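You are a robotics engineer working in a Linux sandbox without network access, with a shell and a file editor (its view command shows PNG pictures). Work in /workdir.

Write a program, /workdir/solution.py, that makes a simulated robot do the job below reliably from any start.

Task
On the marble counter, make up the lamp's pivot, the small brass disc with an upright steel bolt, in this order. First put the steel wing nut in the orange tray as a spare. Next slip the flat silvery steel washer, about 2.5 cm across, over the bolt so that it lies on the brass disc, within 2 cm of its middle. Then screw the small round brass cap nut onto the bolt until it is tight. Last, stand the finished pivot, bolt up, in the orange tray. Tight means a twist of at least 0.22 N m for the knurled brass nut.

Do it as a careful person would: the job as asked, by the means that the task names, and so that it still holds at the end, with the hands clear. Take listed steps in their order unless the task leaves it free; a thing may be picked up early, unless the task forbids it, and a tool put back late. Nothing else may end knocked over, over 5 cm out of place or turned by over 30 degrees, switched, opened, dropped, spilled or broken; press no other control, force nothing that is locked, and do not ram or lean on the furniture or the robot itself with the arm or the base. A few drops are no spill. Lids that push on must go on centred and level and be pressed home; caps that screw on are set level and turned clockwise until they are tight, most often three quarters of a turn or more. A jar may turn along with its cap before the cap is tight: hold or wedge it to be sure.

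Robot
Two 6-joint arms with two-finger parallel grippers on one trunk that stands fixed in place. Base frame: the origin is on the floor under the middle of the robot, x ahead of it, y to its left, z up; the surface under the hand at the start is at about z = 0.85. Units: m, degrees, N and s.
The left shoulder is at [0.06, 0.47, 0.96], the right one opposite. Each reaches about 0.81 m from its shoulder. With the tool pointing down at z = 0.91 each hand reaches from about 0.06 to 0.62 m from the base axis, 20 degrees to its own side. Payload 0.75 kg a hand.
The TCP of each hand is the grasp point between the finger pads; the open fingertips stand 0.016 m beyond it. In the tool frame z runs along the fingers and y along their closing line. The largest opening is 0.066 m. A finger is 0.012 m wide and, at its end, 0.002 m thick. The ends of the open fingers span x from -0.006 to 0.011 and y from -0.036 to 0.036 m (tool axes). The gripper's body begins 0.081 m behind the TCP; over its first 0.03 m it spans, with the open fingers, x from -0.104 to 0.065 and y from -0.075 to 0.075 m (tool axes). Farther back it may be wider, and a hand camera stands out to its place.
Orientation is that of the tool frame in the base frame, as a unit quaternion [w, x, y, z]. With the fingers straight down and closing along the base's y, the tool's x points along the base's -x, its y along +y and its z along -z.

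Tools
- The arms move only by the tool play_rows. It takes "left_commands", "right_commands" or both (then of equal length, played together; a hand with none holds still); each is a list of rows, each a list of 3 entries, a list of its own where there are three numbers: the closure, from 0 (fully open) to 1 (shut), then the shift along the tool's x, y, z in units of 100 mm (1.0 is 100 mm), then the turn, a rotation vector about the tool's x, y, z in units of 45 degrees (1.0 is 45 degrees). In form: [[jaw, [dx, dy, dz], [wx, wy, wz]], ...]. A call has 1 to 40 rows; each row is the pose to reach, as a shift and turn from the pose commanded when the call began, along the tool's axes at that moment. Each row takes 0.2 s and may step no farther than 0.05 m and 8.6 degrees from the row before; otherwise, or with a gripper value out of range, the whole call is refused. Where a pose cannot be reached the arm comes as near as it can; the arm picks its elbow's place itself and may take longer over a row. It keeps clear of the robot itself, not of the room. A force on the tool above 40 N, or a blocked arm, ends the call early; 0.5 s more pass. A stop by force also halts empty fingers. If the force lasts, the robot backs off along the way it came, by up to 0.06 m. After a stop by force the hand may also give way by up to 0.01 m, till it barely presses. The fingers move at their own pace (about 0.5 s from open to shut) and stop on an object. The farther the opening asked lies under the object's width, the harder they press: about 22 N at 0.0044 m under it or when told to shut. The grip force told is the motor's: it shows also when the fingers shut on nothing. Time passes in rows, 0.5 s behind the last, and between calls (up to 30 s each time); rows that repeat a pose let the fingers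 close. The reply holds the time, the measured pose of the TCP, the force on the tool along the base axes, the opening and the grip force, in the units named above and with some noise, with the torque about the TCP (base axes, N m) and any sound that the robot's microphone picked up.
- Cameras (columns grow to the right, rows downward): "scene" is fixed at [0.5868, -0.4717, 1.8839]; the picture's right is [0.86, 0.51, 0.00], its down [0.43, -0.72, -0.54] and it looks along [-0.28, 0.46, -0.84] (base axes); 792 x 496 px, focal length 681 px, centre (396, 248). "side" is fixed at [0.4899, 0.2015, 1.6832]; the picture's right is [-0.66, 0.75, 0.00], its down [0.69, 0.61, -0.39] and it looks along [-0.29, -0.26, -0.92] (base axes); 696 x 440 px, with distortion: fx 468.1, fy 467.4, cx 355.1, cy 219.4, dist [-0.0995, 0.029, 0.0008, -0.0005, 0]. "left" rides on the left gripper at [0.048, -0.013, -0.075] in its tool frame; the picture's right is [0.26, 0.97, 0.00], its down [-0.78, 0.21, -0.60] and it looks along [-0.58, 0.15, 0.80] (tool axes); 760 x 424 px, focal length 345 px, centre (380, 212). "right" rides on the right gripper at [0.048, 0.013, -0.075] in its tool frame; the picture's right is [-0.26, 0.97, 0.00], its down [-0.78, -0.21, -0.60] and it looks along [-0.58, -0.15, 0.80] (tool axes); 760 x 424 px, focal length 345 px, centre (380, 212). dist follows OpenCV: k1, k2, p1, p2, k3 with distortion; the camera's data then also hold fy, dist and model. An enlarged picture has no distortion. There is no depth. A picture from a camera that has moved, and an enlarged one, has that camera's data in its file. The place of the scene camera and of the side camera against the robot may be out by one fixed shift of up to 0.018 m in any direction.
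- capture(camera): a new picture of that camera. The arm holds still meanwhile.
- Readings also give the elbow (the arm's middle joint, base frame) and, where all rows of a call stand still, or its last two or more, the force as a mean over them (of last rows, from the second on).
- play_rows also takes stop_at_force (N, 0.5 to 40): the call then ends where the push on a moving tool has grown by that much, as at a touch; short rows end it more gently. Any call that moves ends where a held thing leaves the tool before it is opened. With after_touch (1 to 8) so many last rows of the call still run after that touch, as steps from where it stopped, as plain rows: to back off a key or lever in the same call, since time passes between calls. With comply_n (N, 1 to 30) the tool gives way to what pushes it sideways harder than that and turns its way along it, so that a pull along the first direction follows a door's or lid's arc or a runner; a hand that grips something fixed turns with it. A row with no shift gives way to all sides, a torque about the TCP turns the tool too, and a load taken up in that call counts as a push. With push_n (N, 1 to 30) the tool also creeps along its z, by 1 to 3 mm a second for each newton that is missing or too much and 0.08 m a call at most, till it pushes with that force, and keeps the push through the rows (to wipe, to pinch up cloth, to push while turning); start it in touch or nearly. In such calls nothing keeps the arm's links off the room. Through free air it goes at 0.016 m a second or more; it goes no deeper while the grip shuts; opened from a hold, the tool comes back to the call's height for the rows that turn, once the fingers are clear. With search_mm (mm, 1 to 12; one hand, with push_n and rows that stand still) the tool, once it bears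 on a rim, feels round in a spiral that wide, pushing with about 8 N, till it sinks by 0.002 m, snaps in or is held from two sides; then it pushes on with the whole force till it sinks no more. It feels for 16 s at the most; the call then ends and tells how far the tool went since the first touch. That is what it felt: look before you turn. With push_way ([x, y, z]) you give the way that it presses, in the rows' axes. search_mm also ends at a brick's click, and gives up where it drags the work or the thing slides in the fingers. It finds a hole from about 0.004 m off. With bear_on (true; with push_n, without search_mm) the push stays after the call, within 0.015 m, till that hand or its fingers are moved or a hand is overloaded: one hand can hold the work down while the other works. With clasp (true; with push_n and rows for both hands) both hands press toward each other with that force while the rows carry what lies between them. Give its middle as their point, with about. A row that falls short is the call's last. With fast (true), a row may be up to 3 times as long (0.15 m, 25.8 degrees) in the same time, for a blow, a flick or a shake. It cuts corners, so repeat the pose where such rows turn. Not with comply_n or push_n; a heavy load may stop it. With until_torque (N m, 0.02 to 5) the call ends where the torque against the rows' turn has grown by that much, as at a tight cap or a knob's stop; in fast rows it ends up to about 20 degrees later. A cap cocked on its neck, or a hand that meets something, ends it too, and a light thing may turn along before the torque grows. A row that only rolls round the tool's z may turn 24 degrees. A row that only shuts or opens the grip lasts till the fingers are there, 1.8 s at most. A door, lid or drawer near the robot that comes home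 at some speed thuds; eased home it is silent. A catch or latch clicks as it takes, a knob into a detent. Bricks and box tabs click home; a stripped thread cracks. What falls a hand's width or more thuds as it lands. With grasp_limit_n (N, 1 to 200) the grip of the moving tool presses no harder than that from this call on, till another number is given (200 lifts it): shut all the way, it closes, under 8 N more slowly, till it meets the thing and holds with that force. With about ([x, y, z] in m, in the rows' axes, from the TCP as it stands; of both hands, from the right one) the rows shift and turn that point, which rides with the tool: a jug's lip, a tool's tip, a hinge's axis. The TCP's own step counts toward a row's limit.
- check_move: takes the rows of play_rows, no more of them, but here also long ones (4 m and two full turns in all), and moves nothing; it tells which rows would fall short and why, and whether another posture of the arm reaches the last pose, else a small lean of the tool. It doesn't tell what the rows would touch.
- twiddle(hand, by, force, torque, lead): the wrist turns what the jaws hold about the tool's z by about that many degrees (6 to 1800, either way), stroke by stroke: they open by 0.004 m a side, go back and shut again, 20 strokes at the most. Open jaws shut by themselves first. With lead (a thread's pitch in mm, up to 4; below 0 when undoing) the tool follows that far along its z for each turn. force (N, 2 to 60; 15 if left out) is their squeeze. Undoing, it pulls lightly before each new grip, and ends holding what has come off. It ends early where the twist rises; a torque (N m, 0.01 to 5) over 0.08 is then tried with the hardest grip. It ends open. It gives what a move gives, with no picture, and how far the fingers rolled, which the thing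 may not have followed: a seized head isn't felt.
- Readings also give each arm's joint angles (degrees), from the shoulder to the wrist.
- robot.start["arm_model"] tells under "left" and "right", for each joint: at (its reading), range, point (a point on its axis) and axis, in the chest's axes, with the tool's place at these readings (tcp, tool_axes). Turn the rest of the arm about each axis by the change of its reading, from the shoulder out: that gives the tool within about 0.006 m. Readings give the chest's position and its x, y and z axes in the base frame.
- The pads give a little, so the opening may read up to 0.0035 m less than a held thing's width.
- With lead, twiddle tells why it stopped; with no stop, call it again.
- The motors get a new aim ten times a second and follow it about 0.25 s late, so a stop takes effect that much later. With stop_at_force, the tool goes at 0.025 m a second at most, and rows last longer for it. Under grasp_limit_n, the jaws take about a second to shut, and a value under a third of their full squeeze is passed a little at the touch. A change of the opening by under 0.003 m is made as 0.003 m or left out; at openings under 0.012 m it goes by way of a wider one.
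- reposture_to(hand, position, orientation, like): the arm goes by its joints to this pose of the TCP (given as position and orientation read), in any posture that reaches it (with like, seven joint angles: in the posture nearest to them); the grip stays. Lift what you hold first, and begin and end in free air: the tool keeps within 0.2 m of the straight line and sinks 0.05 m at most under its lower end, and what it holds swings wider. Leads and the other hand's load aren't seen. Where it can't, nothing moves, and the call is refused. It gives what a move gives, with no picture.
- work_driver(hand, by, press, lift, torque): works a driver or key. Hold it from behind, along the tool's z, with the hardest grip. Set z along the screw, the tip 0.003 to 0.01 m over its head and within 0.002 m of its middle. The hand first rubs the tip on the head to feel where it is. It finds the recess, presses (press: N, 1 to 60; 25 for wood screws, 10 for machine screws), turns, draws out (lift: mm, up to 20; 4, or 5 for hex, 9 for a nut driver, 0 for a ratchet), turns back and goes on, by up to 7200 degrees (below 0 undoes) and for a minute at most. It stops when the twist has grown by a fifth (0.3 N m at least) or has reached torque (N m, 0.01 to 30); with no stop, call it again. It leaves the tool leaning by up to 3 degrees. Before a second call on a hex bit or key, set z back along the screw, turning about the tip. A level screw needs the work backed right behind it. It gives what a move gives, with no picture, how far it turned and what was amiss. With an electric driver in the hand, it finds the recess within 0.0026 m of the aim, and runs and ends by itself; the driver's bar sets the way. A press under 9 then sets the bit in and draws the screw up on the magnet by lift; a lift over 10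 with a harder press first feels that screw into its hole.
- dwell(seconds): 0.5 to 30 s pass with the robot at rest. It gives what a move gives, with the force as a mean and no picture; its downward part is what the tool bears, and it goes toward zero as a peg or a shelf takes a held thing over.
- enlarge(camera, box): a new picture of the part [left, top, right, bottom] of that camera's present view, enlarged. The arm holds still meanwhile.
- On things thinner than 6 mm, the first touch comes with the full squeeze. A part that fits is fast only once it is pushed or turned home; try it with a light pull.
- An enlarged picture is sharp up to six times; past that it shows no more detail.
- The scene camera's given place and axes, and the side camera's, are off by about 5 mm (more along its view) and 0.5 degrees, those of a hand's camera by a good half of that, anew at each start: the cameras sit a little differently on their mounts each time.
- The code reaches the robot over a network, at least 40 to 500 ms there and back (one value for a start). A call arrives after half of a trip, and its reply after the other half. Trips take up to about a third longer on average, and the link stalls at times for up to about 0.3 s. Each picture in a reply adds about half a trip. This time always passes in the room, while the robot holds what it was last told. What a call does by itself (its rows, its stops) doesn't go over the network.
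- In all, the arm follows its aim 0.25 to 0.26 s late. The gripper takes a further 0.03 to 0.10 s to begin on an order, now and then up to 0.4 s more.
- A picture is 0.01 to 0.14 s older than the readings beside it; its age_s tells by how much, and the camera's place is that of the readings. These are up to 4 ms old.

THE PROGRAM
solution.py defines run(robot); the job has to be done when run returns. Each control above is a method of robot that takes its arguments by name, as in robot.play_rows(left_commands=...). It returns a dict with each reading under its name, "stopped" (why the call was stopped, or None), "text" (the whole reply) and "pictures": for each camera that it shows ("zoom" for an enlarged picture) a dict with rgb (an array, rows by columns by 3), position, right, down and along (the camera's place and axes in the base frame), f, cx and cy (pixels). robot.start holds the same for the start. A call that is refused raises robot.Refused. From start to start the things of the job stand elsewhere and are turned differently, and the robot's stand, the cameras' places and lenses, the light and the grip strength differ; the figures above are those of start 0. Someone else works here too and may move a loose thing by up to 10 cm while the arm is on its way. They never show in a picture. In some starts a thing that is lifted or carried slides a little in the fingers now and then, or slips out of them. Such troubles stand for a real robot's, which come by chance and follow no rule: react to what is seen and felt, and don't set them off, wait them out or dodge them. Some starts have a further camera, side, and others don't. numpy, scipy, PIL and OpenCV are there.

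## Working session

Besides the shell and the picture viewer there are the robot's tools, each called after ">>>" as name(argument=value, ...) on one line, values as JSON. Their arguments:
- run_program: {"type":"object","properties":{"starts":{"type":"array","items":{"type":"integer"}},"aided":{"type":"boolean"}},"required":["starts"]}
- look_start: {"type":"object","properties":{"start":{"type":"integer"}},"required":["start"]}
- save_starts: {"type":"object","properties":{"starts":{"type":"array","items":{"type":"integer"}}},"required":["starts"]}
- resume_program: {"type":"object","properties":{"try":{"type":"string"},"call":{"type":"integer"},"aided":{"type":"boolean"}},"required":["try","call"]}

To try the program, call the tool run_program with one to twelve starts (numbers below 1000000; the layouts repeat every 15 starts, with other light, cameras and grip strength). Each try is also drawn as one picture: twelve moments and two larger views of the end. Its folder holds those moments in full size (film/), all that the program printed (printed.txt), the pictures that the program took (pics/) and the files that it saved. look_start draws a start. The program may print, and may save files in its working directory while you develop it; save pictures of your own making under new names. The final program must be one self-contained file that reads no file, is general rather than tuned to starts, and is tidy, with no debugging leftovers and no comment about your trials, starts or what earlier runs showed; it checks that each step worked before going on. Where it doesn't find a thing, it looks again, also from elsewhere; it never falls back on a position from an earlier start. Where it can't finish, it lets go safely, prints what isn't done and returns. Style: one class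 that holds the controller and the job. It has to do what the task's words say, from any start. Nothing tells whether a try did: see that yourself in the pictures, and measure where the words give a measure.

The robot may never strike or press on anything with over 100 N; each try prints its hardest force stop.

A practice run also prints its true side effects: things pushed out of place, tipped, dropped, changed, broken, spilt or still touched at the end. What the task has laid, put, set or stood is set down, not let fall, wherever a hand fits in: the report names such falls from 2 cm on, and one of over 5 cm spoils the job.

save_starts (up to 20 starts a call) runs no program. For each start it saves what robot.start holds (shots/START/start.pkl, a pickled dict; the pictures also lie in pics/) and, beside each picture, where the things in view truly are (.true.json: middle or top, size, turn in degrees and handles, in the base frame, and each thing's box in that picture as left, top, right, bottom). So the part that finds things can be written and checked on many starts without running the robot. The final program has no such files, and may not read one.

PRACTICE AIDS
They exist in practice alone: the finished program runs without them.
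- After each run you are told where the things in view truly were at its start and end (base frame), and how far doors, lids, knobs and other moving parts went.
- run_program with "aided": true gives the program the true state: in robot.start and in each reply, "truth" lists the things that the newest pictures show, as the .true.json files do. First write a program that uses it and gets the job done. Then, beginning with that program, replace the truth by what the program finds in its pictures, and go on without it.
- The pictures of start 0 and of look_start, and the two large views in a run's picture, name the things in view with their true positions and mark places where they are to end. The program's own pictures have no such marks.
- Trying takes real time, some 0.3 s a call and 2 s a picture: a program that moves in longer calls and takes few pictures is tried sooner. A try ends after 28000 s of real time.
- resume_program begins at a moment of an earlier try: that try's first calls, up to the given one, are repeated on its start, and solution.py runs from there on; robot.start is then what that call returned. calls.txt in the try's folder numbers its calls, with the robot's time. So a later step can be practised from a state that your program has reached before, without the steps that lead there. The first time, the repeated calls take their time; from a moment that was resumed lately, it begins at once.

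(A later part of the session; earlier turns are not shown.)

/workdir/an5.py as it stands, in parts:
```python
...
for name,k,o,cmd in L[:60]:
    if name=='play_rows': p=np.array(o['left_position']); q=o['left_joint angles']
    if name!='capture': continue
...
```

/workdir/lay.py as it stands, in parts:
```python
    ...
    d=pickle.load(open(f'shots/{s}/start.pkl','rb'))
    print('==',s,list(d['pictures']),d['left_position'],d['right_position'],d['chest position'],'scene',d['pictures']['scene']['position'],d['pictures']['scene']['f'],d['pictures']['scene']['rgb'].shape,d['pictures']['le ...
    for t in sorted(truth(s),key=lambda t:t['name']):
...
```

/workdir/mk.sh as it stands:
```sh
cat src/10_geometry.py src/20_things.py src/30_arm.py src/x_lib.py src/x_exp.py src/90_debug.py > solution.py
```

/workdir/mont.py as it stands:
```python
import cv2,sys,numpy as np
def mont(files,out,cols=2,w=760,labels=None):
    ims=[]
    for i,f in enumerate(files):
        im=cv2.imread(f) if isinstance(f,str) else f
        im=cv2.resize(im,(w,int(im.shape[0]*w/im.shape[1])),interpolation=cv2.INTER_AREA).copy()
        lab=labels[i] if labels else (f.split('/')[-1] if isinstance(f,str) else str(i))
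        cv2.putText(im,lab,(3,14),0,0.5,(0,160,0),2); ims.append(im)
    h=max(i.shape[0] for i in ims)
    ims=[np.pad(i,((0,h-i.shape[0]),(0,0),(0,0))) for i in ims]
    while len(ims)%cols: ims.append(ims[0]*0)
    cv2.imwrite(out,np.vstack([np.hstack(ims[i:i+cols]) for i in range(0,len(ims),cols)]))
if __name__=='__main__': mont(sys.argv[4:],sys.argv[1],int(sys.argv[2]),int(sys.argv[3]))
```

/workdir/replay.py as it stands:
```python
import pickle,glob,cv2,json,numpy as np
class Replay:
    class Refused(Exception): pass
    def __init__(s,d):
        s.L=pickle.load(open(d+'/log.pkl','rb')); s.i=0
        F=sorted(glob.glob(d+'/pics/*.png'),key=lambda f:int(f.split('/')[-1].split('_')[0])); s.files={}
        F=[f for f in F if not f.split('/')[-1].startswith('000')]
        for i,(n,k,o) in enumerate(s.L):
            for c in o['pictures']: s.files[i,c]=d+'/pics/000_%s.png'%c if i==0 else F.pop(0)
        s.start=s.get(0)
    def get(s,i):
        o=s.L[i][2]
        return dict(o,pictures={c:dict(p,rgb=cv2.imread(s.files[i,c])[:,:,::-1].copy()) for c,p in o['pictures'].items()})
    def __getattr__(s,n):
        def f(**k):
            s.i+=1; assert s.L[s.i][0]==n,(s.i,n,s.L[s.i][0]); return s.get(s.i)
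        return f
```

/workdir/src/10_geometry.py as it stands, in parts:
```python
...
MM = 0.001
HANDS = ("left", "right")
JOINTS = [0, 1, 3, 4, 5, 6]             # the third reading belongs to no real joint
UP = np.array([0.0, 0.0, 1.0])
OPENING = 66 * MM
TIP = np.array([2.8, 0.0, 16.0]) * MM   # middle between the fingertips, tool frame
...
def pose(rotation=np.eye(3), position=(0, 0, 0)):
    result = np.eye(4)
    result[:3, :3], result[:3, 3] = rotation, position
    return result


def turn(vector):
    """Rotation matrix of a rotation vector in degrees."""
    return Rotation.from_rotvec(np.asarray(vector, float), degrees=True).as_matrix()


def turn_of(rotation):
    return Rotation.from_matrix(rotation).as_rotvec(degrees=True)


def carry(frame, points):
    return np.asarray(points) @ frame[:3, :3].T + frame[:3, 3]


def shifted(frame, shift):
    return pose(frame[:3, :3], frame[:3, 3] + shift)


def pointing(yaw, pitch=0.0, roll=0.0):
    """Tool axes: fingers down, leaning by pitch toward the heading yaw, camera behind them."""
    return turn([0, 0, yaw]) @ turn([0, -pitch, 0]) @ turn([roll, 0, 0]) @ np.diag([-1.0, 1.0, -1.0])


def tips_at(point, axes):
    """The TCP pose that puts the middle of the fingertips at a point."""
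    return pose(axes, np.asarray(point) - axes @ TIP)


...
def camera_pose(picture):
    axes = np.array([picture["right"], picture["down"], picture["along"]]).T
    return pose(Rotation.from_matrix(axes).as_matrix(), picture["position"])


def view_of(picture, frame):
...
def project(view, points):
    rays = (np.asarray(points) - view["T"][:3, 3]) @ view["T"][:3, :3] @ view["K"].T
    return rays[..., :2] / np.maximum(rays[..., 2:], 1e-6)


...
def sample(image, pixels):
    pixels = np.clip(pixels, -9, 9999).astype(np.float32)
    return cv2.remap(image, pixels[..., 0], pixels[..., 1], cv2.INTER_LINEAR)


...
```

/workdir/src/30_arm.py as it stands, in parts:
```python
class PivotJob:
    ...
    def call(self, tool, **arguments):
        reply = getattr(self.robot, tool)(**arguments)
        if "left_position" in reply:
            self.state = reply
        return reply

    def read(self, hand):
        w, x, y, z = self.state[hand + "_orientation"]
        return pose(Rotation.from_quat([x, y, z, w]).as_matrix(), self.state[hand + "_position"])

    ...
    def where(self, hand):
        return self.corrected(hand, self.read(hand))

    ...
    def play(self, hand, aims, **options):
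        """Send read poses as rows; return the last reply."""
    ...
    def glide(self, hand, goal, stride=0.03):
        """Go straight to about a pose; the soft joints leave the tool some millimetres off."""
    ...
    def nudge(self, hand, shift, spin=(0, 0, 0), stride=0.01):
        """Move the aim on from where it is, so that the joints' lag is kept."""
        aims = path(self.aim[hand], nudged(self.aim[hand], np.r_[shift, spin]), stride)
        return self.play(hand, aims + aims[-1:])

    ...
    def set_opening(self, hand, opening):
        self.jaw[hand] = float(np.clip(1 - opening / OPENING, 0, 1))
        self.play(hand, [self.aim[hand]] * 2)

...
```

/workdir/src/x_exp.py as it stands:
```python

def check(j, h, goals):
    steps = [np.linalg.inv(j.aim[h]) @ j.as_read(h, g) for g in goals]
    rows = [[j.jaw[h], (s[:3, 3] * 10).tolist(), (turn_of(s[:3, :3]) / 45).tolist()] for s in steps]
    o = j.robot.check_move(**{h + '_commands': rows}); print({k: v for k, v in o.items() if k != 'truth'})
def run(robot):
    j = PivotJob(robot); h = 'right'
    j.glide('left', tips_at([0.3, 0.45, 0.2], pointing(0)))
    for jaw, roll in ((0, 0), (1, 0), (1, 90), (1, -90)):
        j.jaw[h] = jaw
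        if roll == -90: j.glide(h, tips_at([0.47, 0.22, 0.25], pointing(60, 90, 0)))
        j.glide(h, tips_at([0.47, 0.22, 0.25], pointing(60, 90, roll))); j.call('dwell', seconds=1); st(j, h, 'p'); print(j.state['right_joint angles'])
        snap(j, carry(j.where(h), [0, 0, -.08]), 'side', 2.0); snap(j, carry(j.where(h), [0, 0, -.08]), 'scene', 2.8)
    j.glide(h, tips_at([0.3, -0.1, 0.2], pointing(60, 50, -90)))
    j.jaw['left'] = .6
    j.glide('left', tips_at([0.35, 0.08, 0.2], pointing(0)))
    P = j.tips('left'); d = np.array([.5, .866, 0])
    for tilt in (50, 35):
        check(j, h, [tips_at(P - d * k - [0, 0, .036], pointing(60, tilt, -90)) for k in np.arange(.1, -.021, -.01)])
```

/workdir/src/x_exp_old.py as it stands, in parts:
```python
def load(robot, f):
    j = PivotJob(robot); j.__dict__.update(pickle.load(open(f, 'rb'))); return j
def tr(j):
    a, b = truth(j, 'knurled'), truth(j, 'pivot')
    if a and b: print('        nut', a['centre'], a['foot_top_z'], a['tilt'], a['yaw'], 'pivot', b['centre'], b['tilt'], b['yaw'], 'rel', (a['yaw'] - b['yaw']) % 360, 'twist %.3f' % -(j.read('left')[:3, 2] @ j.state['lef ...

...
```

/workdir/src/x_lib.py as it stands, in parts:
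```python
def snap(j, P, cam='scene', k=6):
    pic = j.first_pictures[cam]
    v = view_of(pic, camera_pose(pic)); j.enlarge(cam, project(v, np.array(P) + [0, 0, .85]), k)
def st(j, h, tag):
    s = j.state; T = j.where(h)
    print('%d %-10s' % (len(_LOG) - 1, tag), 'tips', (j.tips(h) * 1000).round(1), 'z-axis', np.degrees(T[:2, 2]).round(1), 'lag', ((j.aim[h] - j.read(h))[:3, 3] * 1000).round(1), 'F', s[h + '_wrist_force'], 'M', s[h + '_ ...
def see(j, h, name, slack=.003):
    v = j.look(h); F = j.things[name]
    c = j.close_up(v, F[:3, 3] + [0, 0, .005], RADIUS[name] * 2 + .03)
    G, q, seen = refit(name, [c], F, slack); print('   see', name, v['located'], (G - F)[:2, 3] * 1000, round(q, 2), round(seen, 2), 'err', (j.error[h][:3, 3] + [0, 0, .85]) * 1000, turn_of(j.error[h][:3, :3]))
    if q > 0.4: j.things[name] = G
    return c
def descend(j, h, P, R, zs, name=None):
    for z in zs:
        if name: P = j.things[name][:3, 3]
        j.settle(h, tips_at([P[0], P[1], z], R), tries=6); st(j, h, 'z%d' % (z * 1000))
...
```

>>> run_program(starts=[0], aided=true)

```text
start 0: the program ran to its end; ended at 29 s after 22 calls; force stops 0; side effects: none; picture: runs/011_start0/film.png
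truly, at the start (base frame, m): wing nut middle [0.332, 0.106, 0.86], turned 119.0 degrees; orange sponge dish middle [0.351, -0.04, 0.861], turned 51.0 degrees; washer middle [0.429, 0.06, 0.851], turned 166.0 degrees; brass pivot disc middle [0.451, 0.174, 0.88], turned 18.0 degrees; orange sponge dish top [0.351, -0.04, 0.853], turned 51.0 degrees; knurled brass nut middle [0.38, 0.2, 0.859], turned -90.0 degrees; lamp arm middle [0.533, 0.338, 0.882], turned -172.0 degrees; plywood offcut middle [0.353, -0.302, 0.856], turned -90.0 degrees; lamp arm middle [0.523, 0.418, 0.882], turned -166.0 degrees; two-pin lamp plug middle [0.649, 0.256, 0.857], turned -90.0 degrees; crumpled clear wrapper middle [0.65, 0.083, 0.854]; brass hub cover middle [0.702, 0.362, 0.913], turned -172.0 degrees; long brown board middle [0.731, 0.25, 0.877], turned -75.0 degrees; white carrier bag middle [0.485, 0.599, 0.877]
truly, at the end (base frame, m): wing nut middle [0.332, 0.106, 0.86], turned 119.0 degrees; orange sponge dish middle [0.351, -0.04, 0.861], turned 51.0 degrees; washer middle [0.429, 0.06, 0.851], turned 166.0 degrees; brass pivot disc middle [0.451, 0.174, 0.88], turned 18.0 degrees; orange sponge dish top [0.351, -0.04, 0.853], turned 51.0 degrees; knurled brass nut middle [0.38, 0.2, 0.859], turned -90.0 degrees; crumpled clear wrapper middle [0.65, 0.083, 0.854]; lamp arm middle [0.533, 0.338, 0.882], turned -172.0 degrees; plywood offcut middle [0.353, -0.302, 0.856], turned -90.0 degrees; two-pin lamp plug middle [0.649, 0.256, 0.857], turned -90.0 degrees; wood block middle [0.716, 0.013, 0.861], turned -90.0 degrees; lamp arm middle [0.523, 0.418, 0.882], turned -166.0 degrees; long brown board middle [0.731, 0.25, 0.877], turned -75.0 degrees
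```

```bash
cd /workdir && cut -c1-1500 runs/011_start0/out.txt; python3 mont.py v/a.jpg 3 640 $(ls runs/011_start0/pics/*zoom.png | sed -n '1p;3p;4p;5p;6p;7p')
```

```text
3 p          tips [470.  221.  253.6] z-axis [28.6 49.7] lag [-0.  -1.  -3.5] F [-10.6, -6.4, 2.2] M [0.22, -0.25, -0.09] w 0.0661 0.1 j6 -4.5
[59.1, 63.2, 0.0, 14.5, 4.6, 12.2, -4.5]
7 p          tips [470.7 222.6 239.7] z-axis [28.5 49.7] lag [-0.8 -2.7 10. ] F [4.5, 5.7, 1.0] M [-0.24, 0.0, 0.01] w 0.0 15.7 j6 -6.0
[59.0, 63.1, 0.0, 16.6, 6.0, 11.4, -6.0]
   [10 play_rows] right hand out of reach, approached as far as the arm can: row 1 (row 1: the arm is stretched; short by 0.002 m and 7.0 degrees)
11 p          tips [470.9 221.9 243.9] z-axis [28. 50.] lag [-0.1  0.  -0.2] F [-4.0, -1.4, 1.0] M [-0.05, -0.07, -0.04] w 0.0 15.1 j6 -9.7
[58.8, 63.2, 0.0, 15.7, 9.7, 12.1, -9.7]
   [15 play_rows] right hand out of reach, approached as far as the arm can: row 2 (row 2: the arm is stretched; short by 0.002 m and 8.0 degrees)
16 p          tips [471.2 217.3 259. ] z-axis [34.9 45.4] lag [ 0.   0.1 -0.4] F [10.0, -3.2, 10.1] M [0.28, -0.11, 0.21] w 0.0 15.6 j6 30.8
[61.5, 65.7, 0.0, 8.8, -31.8, 17.2, 30.8]
{'stopped': None, 'text': 'right hand would fall short: row 4, 5, 6, 7, 8, 9, 10, 11, 12, 13 (row 4: joint 2 at its end (1 is at the shoulder); short by 0.005 m and 0.0 degrees; no clear posture reaches the last pose from here)', 'right hand would fall short': 'row 4, 5, 6, 7, 8, 9, 10, 11, 12, 13 (row 4: joint 2 at its end (1 is at the shoulder); short by 0.005 m and 0.0 degrees; no clear posture reaches the last pose from here)', 'pictures': {}}
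{'stopped': None, 'text': 'right hand would fall short: row 4, 5, 6, 7, 8, 9, 10, 11, 12, 13 (row 4: joint 2 at its end (1 is at the shoulder); short by 0.005 m and 0.0 degrees; no clear posture reaches the last pose from here)', 'right hand would fall short': 'row 4, 5, 6, 7, 8, 9, 10, 11, 12, 13 (row 4: joint 2 at its end (1 is at the shoulder); short by 0.005 m and 0.0 degrees; no clear posture reaches the last pose from here)', 'pictures': {}}
real time 45
```

View /workdir/v/a.jpg

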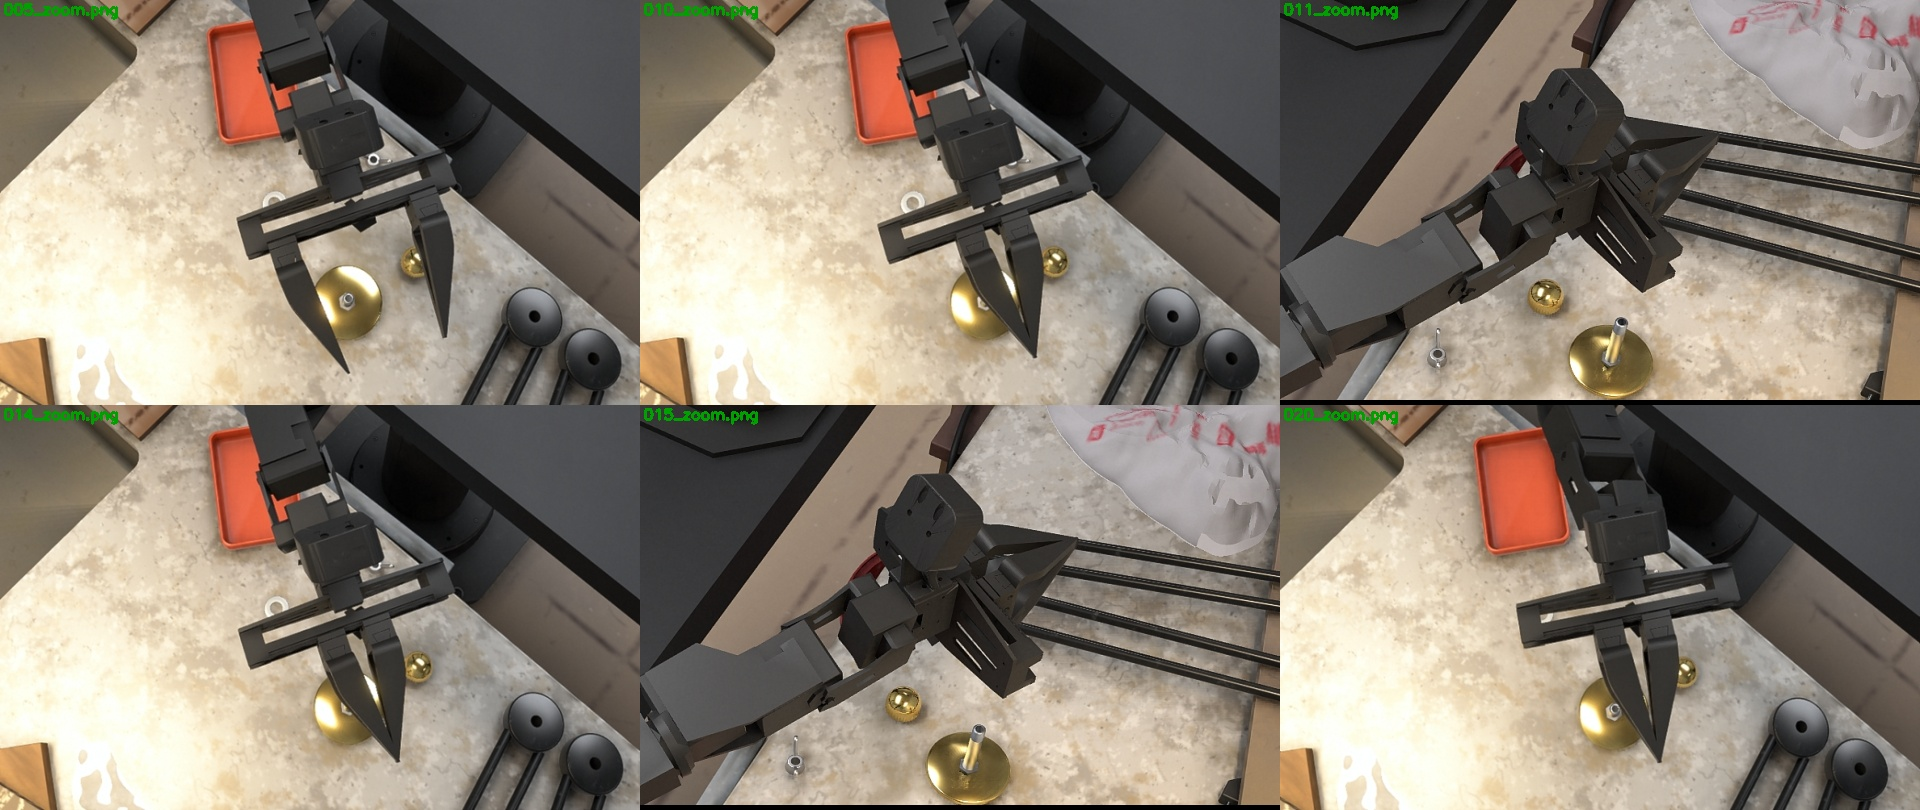

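```bash
cd /workdir && python3 - <<'E'
s=open('src/10_geometry.py').read()
a=s.index('def pointing'); b=s.index('def tips_at')
s=s[:a]+'''def pointing(yaw, lean=0.0, toward=None):
    """Tool axes: fingers down, camera looking along the heading yaw; then leaned to point toward a heading."""
    across = turn([0, 0, yaw if toward is None else toward])[:, 1]
    return turn(-lean * across) @ turn([0, 0, yaw]) @ np.diag([-1.0, 1.0, -1.0])


'''+s[b:]
open('src/10_geometry.py','w').write(s)
s=open('src/x_exp.py').read()
s=s.replace('pointing(60, 90, roll)','pointing(60 + roll, 90, 60)').replace('pointing(60, 90, 0)','pointing(60, 90)').replace('((0, 0), (1, 0), (1, 90), (1, -90))','((1, 0), (1, 90), (1, -90))').replace('[0.47, 0.22, 0.25]','[0.46, 0.2, 0.27]')
s=s.replace('pointing(60, 50, -90)','pointing(-30, 50, 60)').replace('pointing(60, tilt, -90)','pointing(-30, tilt, 60)')
open('src/x_exp.py','w').write(s)
E
sh mk.sh
```

```text
(no output)
```

>>> run_program(starts=[0], aided=true)

```text
start 0: the program ran to its end; ended at 30 s after 18 calls; force stops 0; side effects: none; picture: runs/012_start0/film.png
truly, at the start (base frame, m): wing nut middle [0.332, 0.106, 0.86], turned 119.0 degrees; orange sponge dish middle [0.351, -0.04, 0.861], turned 51.0 degrees; washer middle [0.429, 0.06, 0.851], turned 166.0 degrees; brass pivot disc middle [0.451, 0.174, 0.88], turned 18.0 degrees; orange sponge dish top [0.351, -0.04, 0.853], turned 51.0 degrees; knurled brass nut middle [0.38, 0.2, 0.859], turned -90.0 degrees; lamp arm middle [0.533, 0.338, 0.882], turned -172.0 degrees; plywood offcut middle [0.353, -0.302, 0.856], turned -90.0 degrees; lamp arm middle [0.523, 0.418, 0.882], turned -166.0 degrees; two-pin lamp plug middle [0.649, 0.256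, 0.857], turned -90.0 degrees; crumpled clear wrapper middle [0.65, 0.083, 0.854]; brass hub cover middle [0.702, 0.362, 0.913], turned -172.0 degrees; long brown board middle [0.731, 0.25, 0.877], turned -75.0 degrees; white carrier bag middle [0.485, 0.599, 0.877]
truly, at the end (base frame, m): wing nut middle [0.332, 0.106, 0.86], turned 119.0 degrees; orange sponge dish middle [0.351, -0.04, 0.861], turned 51.0 degrees; washer middle [0.429, 0.06, 0.851], turned 166.0 degrees; brass pivot disc middle [0.451, 0.174, 0.88], turned 18.0 degrees; orange sponge dish top [0.351, -0.04, 0.853], turned 51.0 degrees; knurled brass nut middle [0.38, 0.2, 0.859], turned -90.0 degrees; crumpled clear wrapper middle [0.65, 0.083, 0.854]; lamp arm middle [0.533, 0.338, 0.882], turned -172.0 degrees; wood block middle [0.716, 0.013, 0.861], turned -90.0 degrees; two-pin lamp plug middle [0.649, 0.256, 0.857], turned -90.0 degrees; plywood offcut middle [0.353, -0.302, 0.856], turned -90.0 degrees; lamp arm middle [0.523, 0.418, 0.882], turned -166.0 degrees; long brown board middle [0.731, 0.25, 0.877], turned -75.0 degrees
```

```bash
cd /workdir && cut -c1-330 runs/012_start0/out.txt; cat > an11.py <<'E'
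from replay import *
exec(open('src/10_geometry.py').read())
r=Replay('runs/012_start0'); ims=[]
for i,(n,k,o) in enumerate(r.L):
    if 'right_position' in o: s=o
    if n=='enlarge' and k['camera']=='side':
        p=r.get(i)['pictures']['zoom']; v=view_of(p,camera_pose(p))
        w,x,y,z=s['right_orientation']; T=pose(Rotation.from_quat([x,y,z,w]).as_matrix(),s['right_position'])
        ax=1 if abs(T[2,0])>.7 else 0
        A,Z=np.meshgrid(np.arange(-130,130,.4),np.arange(-240,40,.4)); P=np.zeros(A.shape+(3,)); P[...,ax]=A; P[...,2]=Z
        im=sample(v['rgb'],project(v,carry(T,P*MM)))[:,:,::-1].copy(); im=(255*(im/255)**.6).astype(np.uint8)
        for a in range(-120,130,20): cv2.line(im,(int((a+130)/.4),0),(int((a+130)/.4),700),(255,120,0),1); cv2.putText(im,str(a),(int((a+130)/.4)-12,690),0,.4,(0,0,255),1)
        for a in range(-240,40,20): cv2.line(im,(0,int((a+240)/.4)),(700,int((a+240)/.4)),(255,120,0),1); cv2.putText(im,str(a),(0,int((a+240)/.4)),0,.4,(0,0,255),1)
        print(ax, carry(np.linalg.inv(T),v['T'][:3,3]).round(3)); ims.append(im)
cv2.imwrite('v/a.jpg',np.hstack(ims))
E
python3 an11.py
```

```text
   [2 play_rows] right hand out of reach, approached as far as the arm can: row 14 (row 14: the arm is stretched; short by 0.007 m and 2.0 degrees)
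3 p          tips [455.5 194.  269.5] z-axis [29.9 48.9] lag [-0.1 -0.4 -0.5] F [-2.7, -22.6, 2.1] M [-0.34, 0.11, -0.1] w 0.0 15.4 j6 19.1
[59.5, 46.0, 0.0, 43.2, -18.2, 2.9, 19.1]
7 p          tips [458.8 200.6 270.1] z-axis [28.8 49.5] lag [ 1.3 -0.7  0.1] F [0.4, -11.7, 10.6] M [-0.14, 0.23, -0.24] w 0.0 15.8 j6 -38.6
[59.4, 48.6, 0.0, 40.7, -51.0, -0.5, -38.6]
12 p          tips [460.4 200.1 266.1] z-axis [28.2 49.9] lag [-0.6 -0.1  4.1] F [0.1, 2.0, -0.9] M [0.07, 0.07, -0.01] w 0.0 15.8 j6 172.4
[58.3, 48.8, 0.0, 40.9, -81.9, -2.2, 172.4]
   [15 play_rows] right hand out of reach, approached as far as the arm can: row 6 (row 6: joint 6 at its end (1 is at the shoulder); short by 0.018 m and 3.0 degrees)
{'stopped': None, 'text': 'right hand would fall short: row 1, 2, 3, 4, 5, 6, 7, 8, 9, 10, 11, 12, 13 (row 1: joint 6 at its end (1 is at the shoulder); short by 0.102 m and 21.0 degrees; another posture of the arm reaches the last pose)', 'right hand would fall short': 'row 1, 2, 3, 4, 5, 6, 7, 8, 9, 10, 11, 12, 13 (row 1: join
{'stopped': None, 'text': 'right hand would fall short: row 1, 2, 3, 4, 5, 6, 7, 8, 9, 10, 11, 12, 13 (row 1: joint 6 at its end (1 is at the shoulder); short by 0.108 m and 37.0 degrees; no clear posture reaches the last pose from here; it does with the tool turned by [13.0, -7.0, 0.0] degrees about the base axes)', 'right hand
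real time 44
1 [-0.562 -0.016  0.021]
0 [ 0.025 -0.563  0.041]
0 [-0.016  0.567  0.037]
```

View /workdir/v/a.jpg

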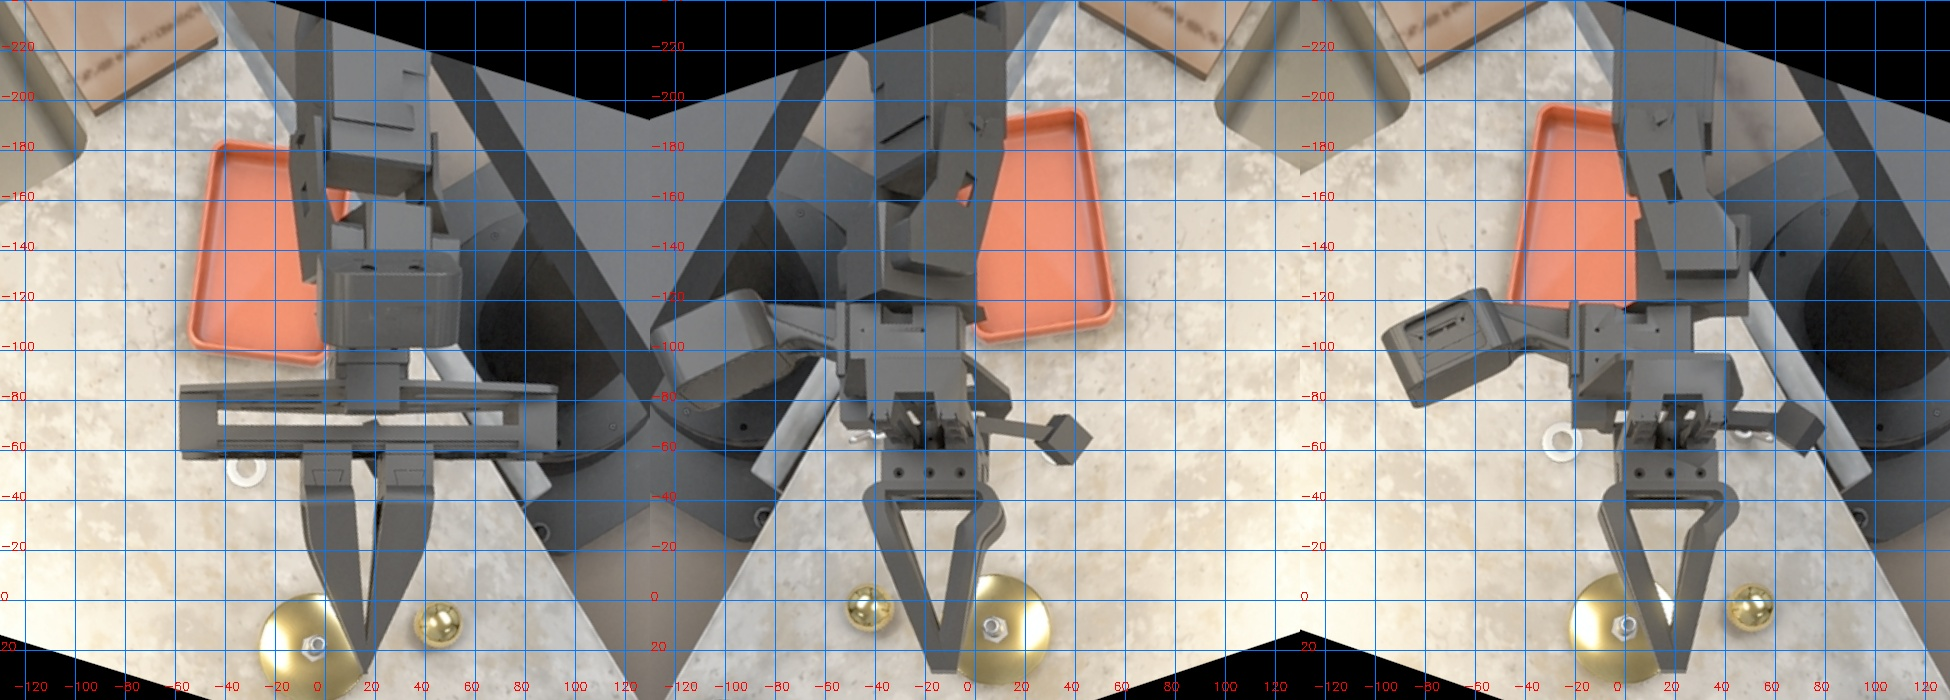

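```bash
cd /workdir && cat > src/25_chain.py <<'E'

# ---------------------------------------------------------------- the arm's joints
# A chain is a dict of arrays: at, range, point and axis for each joint, and the tool's pose.

def chain_of(start, hand):
    model, chest = start["arm_model"][hand], np.array(start["chest position"])
    chain = {key: np.array(model[key], float)[JOINTS] for key in ("at", "range", "point", "axis")}
    chain["point"] += chest
    chain["axis"] /= np.linalg.norm(chain["axis"], axis=1)[:, None]
    chain["tool"] = pose(Rotation.from_matrix(np.transpose(model["tool_axes"])).as_matrix(), chest + model["tcp"])
    return chain


def forward(chain, angles):
    """The tool's pose at these joint angles, and its Jacobian."""
    frame, axes, points = np.eye(4), [], []
    rotations = turn(chain["axis"] * (angles - chain["at"])[:, None])
    for axis, point, rotation in zip(chain["axis"], chain["point"], rotations):
        axes.append(frame[:3, :3] @ axis)
        points.append(carry(frame, point))
        frame = frame @ pose(rotation, point - rotation @ point)
    frame = frame @ chain["tool"]
    return frame, np.c_[np.cross(axes, frame[:3, 3] - points), axes].T


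def inverse(chain, goal, angles):
    """The joint angles, near the given ones, that reach a pose; None if there are none."""
    for _ in range(25):
        frame, jacobian = forward(chain, angles)
        gap = np.r_[goal[:3, 3] - frame[:3, 3], np.radians(turn_of(goal[:3, :3] @ frame[:3, :3].T))]
        if np.abs(gap).max() < 1e-5:
            return angles
        step = np.degrees(np.linalg.solve(jacobian.T @ jacobian + 1e-6 * np.eye(6), jacobian.T @ gap))
        angles = angles + step * min(1.0, 25 / np.abs(step).max())
    return None
E
cat > an12.py <<'E'
from replay import *
exec(open('src/10_geometry.py').read()+open('src/25_chain.py').read())
np.set_printoptions(precision=2,suppress=True,linewidth=200)
L=pickle.load(open('runs/007_start3/log.pkl','rb')); print([k for k in L[0][2]])
ch=chain_of(L[0][2],'left')
def rd(o): w,x,y,z=o['left_orientation']; return pose(Rotation.from_quat([x,y,z,w]).as_matrix(),o['left_position'])
import matplotlib; matplotlib.use('Agg'); import matplotlib.pyplot as plt
f,ax=plt.subplots(2,3,figsize=(15,8))
for run in ('007','010'):
    L=pickle.load(open('runs/%s_start3/log.pkl'%run,'rb')); aim=rd(L[0][2]); D=[];T=[]
    for n,k,o in L[1:]:
        if n=='twiddle': break
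        if 'left_commands' in k:
            r=k['left_commands'][-1]; aim=aim@pose(turn(np.array(r[2])*45),np.array(r[1])/10)
            q=np.array(o['left_joint angles'])[JOINTS]; q=inverse(ch,rd(o),q); qa=inverse(ch,aim,q)
            if qa is None: continue
            J=forward(ch,q)[1]; D.append(qa-q); T.append(-J.T@np.r_[o['left_wrist_force'],o['left_wrist_torque']])
    D=np.array(D);T=np.array(T)
    for i in range(6):
        ax.flat[i].plot(D[:,i],T[:,i],'.'); print(run,i,np.polyfit(np.radians(D[:,i]),T[:,i],1), 1/np.polyfit(T[:,i],np.radians(D[:,i]),1)[0])
plt.tight_layout();plt.savefig('v/a.jpg')
E
python3 an12.py
```

```text
['stopped', 'text', 'clock', 'left_position', 'left_orientation', 'left_wrist_force', 'left_wrist_torque', 'left_width', 'left_grip_force', 'left_joint angles', 'left_elbow', 'right_position', 'right_orientation', 'right_wrist_force', 'right_wrist_torque', 'right_width', 'right_grip_force', 'right_joint angles', 'right_elbow', 'chest position', 'chest axes', 'truth', 'pictures', 'arm_model']Traceback (most recent call last):
  File "/workdir/an12.py", line 7, in <module>
    import matplotlib; matplotlib.use('Agg'); import matplotlib.pyplot as plt
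    ^^^^^^^^^^^^^^^^^
ModuleNotFoundError: No module named 'matplotlib'
```

View /workdir/v/a.jpg

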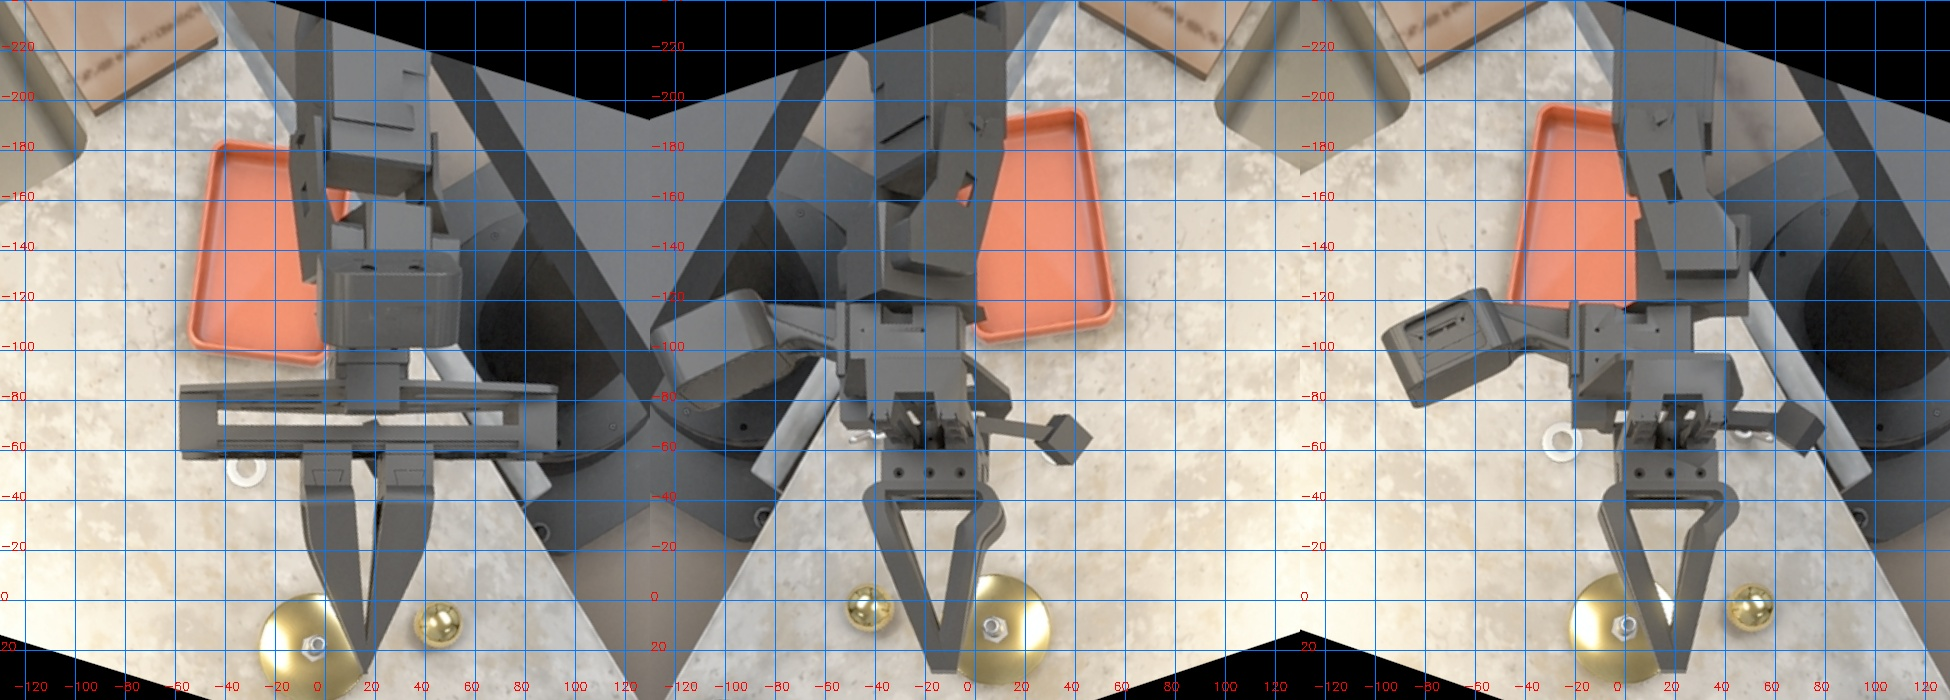

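```bash
cd /workdir && cat > plot.py <<'E'
import cv2,numpy as np
def plot(series,title='',size=(480,320),line=False):
    im=np.full((size[1],size[0],3),255,np.uint8); A=np.vstack([np.c_[x,y] for x,y in series]); lo,hi=A.min(0),A.max(0); hi=hi+1e-9
    f=lambda p:(int(40+(p[0]-lo[0])/(hi[0]-lo[0])*(size[0]-60)),int(size[1]-25-(p[1]-lo[1])/(hi[1]-lo[1])*(size[1]-45)))
    for t in np.linspace(0,1,5):
        p=lo+t*(hi-lo); cv2.putText(im,'%.3g'%p[0],(f(p)[0]-15,size[1]-5),0,.35,(0,0,0)); cv2.putText(im,'%.3g'%p[1],(0,f(p)[1]),0,.35,(0,0,0))
    cv2.line(im,f((lo[0],0)),f((hi[0],0)),(200,200,200)); cv2.line(im,f((0,lo[1])),f((0,hi[1])),(200,200,200))
    for (x,y),c in zip(series,[(200,0,0),(0,0,220),(0,150,0),(150,0,150),(0,150,200),(90,90,90)]*4):
        P=[f(p) for p in zip(x,y)]
        for p in P: cv2.circle(im,p,2,c,-1)
        if line: cv2.polylines(im,[np.array(P)],False,c)
    cv2.putText(im,title,(50,14),0,.5,(0,0,0)); return im
E
python3 - <<'E'
s=open('an12.py').read()
s=s.replace("import matplotlib; matplotlib.use('Agg'); import matplotlib.pyplot as plt","from plot import plot; from mont import mont").replace("f,ax=plt.subplots(2,3,figsize=(15,8))","S=[[] for i in range(6)]").replace("ax.flat[i].plot(D[:,i],T[:,i],'.')","S[i].append((D[:,i],T[:,i]))").replace("plt.tight_layout();plt.savefig('v/a.jpg')","mont([plot(s) for s in S],'v/a.jpg',3,480)")
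open('an12.py','w').write(s)
E
python3 an12.py
```

```text
['stopped', 'text', 'clock', 'left_position', 'left_orientation', 'left_wrist_force', 'left_wrist_torque', 'left_width', 'left_grip_force', 'left_joint angles', 'left_elbow', 'right_position', 'right_orientation', 'right_wrist_force', 'right_wrist_torque', 'right_width', 'right_grip_force', 'right_joint angles', 'right_elbow', 'chest position', 'chest axes', 'truth', 'pictures', 'arm_model']
007 0 [44.7  -0.06] 515.7791819777309
007 1 [122.43   2.05] 346.80677810409594
007 2 [413.97  -0.6 ] 702.7347646492565
007 3 [27.43 -0.02] 110.91147554678524
007 4 [-151.31   -0.56] -1114.5931089313287
007 5 [ 2.48 -0.01] 27.038605057320385
010 0 [83.68 -0.05] 323.34891093606984
010 1 [213.14  -5.77] 309.4413305226708
010 2 [383.4   -3.29] 567.2183254517519
010 3 [18.73 -0.04] 239.74568585019884
010 4 [-59.6   -0.78] -820.9686686565459
010 5 [11.89  0.08] 14.96400607693944
```

View /workdir/v/a.jpg

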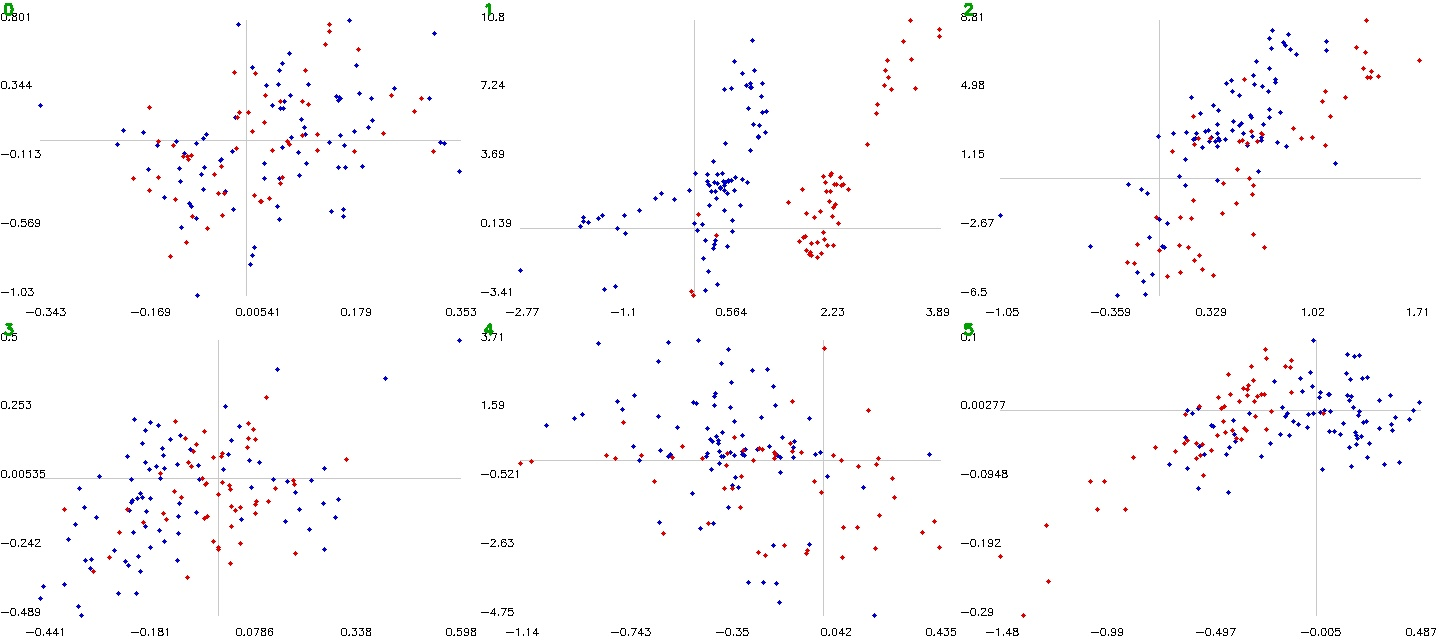

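```bash
cd /workdir && tail -1 runs/010_start3/calls.txt && sed -i 's#src/20_things.py#src/20_things.py src/25_chain.py#' mk.sh && python3 - <<'E'
import pickle
exec(open('src/10_geometry.py').read()+open('src/25_chain.py').read())
d=pickle.load(open('st7.pkl','rb')); L=pickle.load(open('runs/007_start3/log.pkl','rb')); d['chain']={h:chain_of(L[0][2],h) for h in HANDS}; pickle.dump(d,open('st7.pkl','wb'))
s=open('src/x_exp_old.py').read()
lib=s[:s.index('def run(robot)')]+'''
def press(j, h, force):
    q = np.array(j.state[h + '_joint angles'])[JOINTS]; T, J = forward(j.chain[h], q)
    f = -force * UP; d = J @ (J.T @ np.r_[f, np.cross(T[:3, :3] @ TIP, f)] / [43, 265, 227, 10.4, 37, 10.4])
    return j.nudge(h, d[:3], np.degrees(d[3:]), .005)
'''
open('src/x_lib.py','a').write(lib)
open('src/x_exp.py','w').write('''
def run(robot):
    j = load(robot, '/workdir/st7.pkl'); h = 'left'; j.jaw[h] = 1 - .045 / OPENING; j.things['pivot'][:2, 3] = [.399, .194]
    for z, pushes in [(.04, (20, 5, 5, 4)), (.028, (12, 4, 4, 4, 4))]:
        R = pointing(0)
        P = j.things['pivot'][:3, 3]
        j.glide(h, tips_at(P + [0, 0, .095], R))
        see(j, h, 'pivot', .006)
        descend(j, h, None, R, [.056], 'pivot'); see(j, h, 'pivot'); descend(j, h, None, R, [z], 'pivot')
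        j.set_opening(h, 0); st(j, h, 'closed'); tr(j)
        c = carry(np.linalg.inv(j.where(h)), j.things['pivot'][:3, 3] + [0, 0, .06])
        rot = lambda a: pose(position=c) @ pose(turn([0, 0, a])) @ pose(position=-c)
        for p in pushes:
            press(j, h, p); st(j, h, 'push'); tr(j)
            A = j.aim[h]
            j.play(h, [A @ rot(a) for a in (4, 8, 12, 16)]); st(j, h, 'turn'); tr(j)
        snap(j, P + [0, 0, .05])
        press(j, h, -sum(pushes)); j.set_opening(h, .045); j.glide(h, shifted(j.where(h), [0, 0, .08]))
''')
E
sh mk.sh
```

```text
577 799.0 s play_rows
```

>>> resume_program(try="010_start3", call=577, aided=true)

```text
start 3: the program ran to its end; ended at 875 s after 61 calls; force stops 1, the hardest at 40 N; side effects: none; picture: runs/013_start3/film.png
truly, at the start (base frame, m): wing nut middle [0.447, 0.071, 0.86], turned -148.0 degrees; orange sponge dish middle [0.332, -0.063, 0.861], turned 88.0 degrees; washer middle [0.367, 0.043, 0.851], turned -88.0 degrees; brass pivot disc middle [0.408, 0.17, 0.88], turned -119.0 degrees; orange sponge dish top [0.332, -0.063, 0.853], turned 88.0 degrees; knurled brass nut middle [0.33, 0.2, 0.859], turned -90.0 degrees; plywood offcut middle [0.303, -0.302, 0.856], turned -90.0 degrees; lamp arm middle [0.483, 0.338, 0.882], turned -172.0 degrees; lamp arm middle [0.473, 0.418, 0.882], turned -166.0 degrees; crumpled clear wrapper middle [0.6, 0.083, 0.854]; two-pin lamp plug middle [0.599, 0.257, 0.857], turned -90.0 degrees; wood block middle [0.666, 0.013, 0.861], turned -90.0 degrees; brass hub cover middle [0.652, 0.362, 0.913], turned -172.0 degrees
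truly, at the end (base frame, m): wing nut middle [0.447, 0.071, 0.86], turned -148.0 degrees; orange sponge dish middle [0.332, -0.063, 0.861], turned 88.0 degrees; washer middle [0.409, 0.189, 0.856], turned -38.0 degrees; brass pivot disc middle [0.408, 0.188, 0.88], turned -67.0 degrees; orange sponge dish top [0.332, -0.063, 0.853], turned 88.0 degrees; knurled brass nut middle [0.408, 0.188, 0.909], turned -12.0 degrees; lamp arm middle [0.483, 0.338, 0.882], turned -172.0 degrees; plywood offcut middle [0.303, -0.302, 0.856], turned -90.0 degrees; two-pin lamp plug middle [0.599, 0.257, 0.857], turned -90.0 degrees; crumpled clear wrapper middle [0.6, 0.083, 0.854]; lamp arm middle [0.473, 0.418, 0.882], turned -166.0 degrees; long brown board middle [0.681, 0.25, 0.877], turned -75.0 degrees; brass hub cover middle [0.652, 0.362, 0.913], turned -172.0 degrees; wood block middle [0.666, 0.013, 0.861], turned -90.0 degrees; pale wood strip middle [0.74, 0.185, 0.884], turned -77.0 degrees; black lamp lead middle [0.749, 0.295, 0.888]
```

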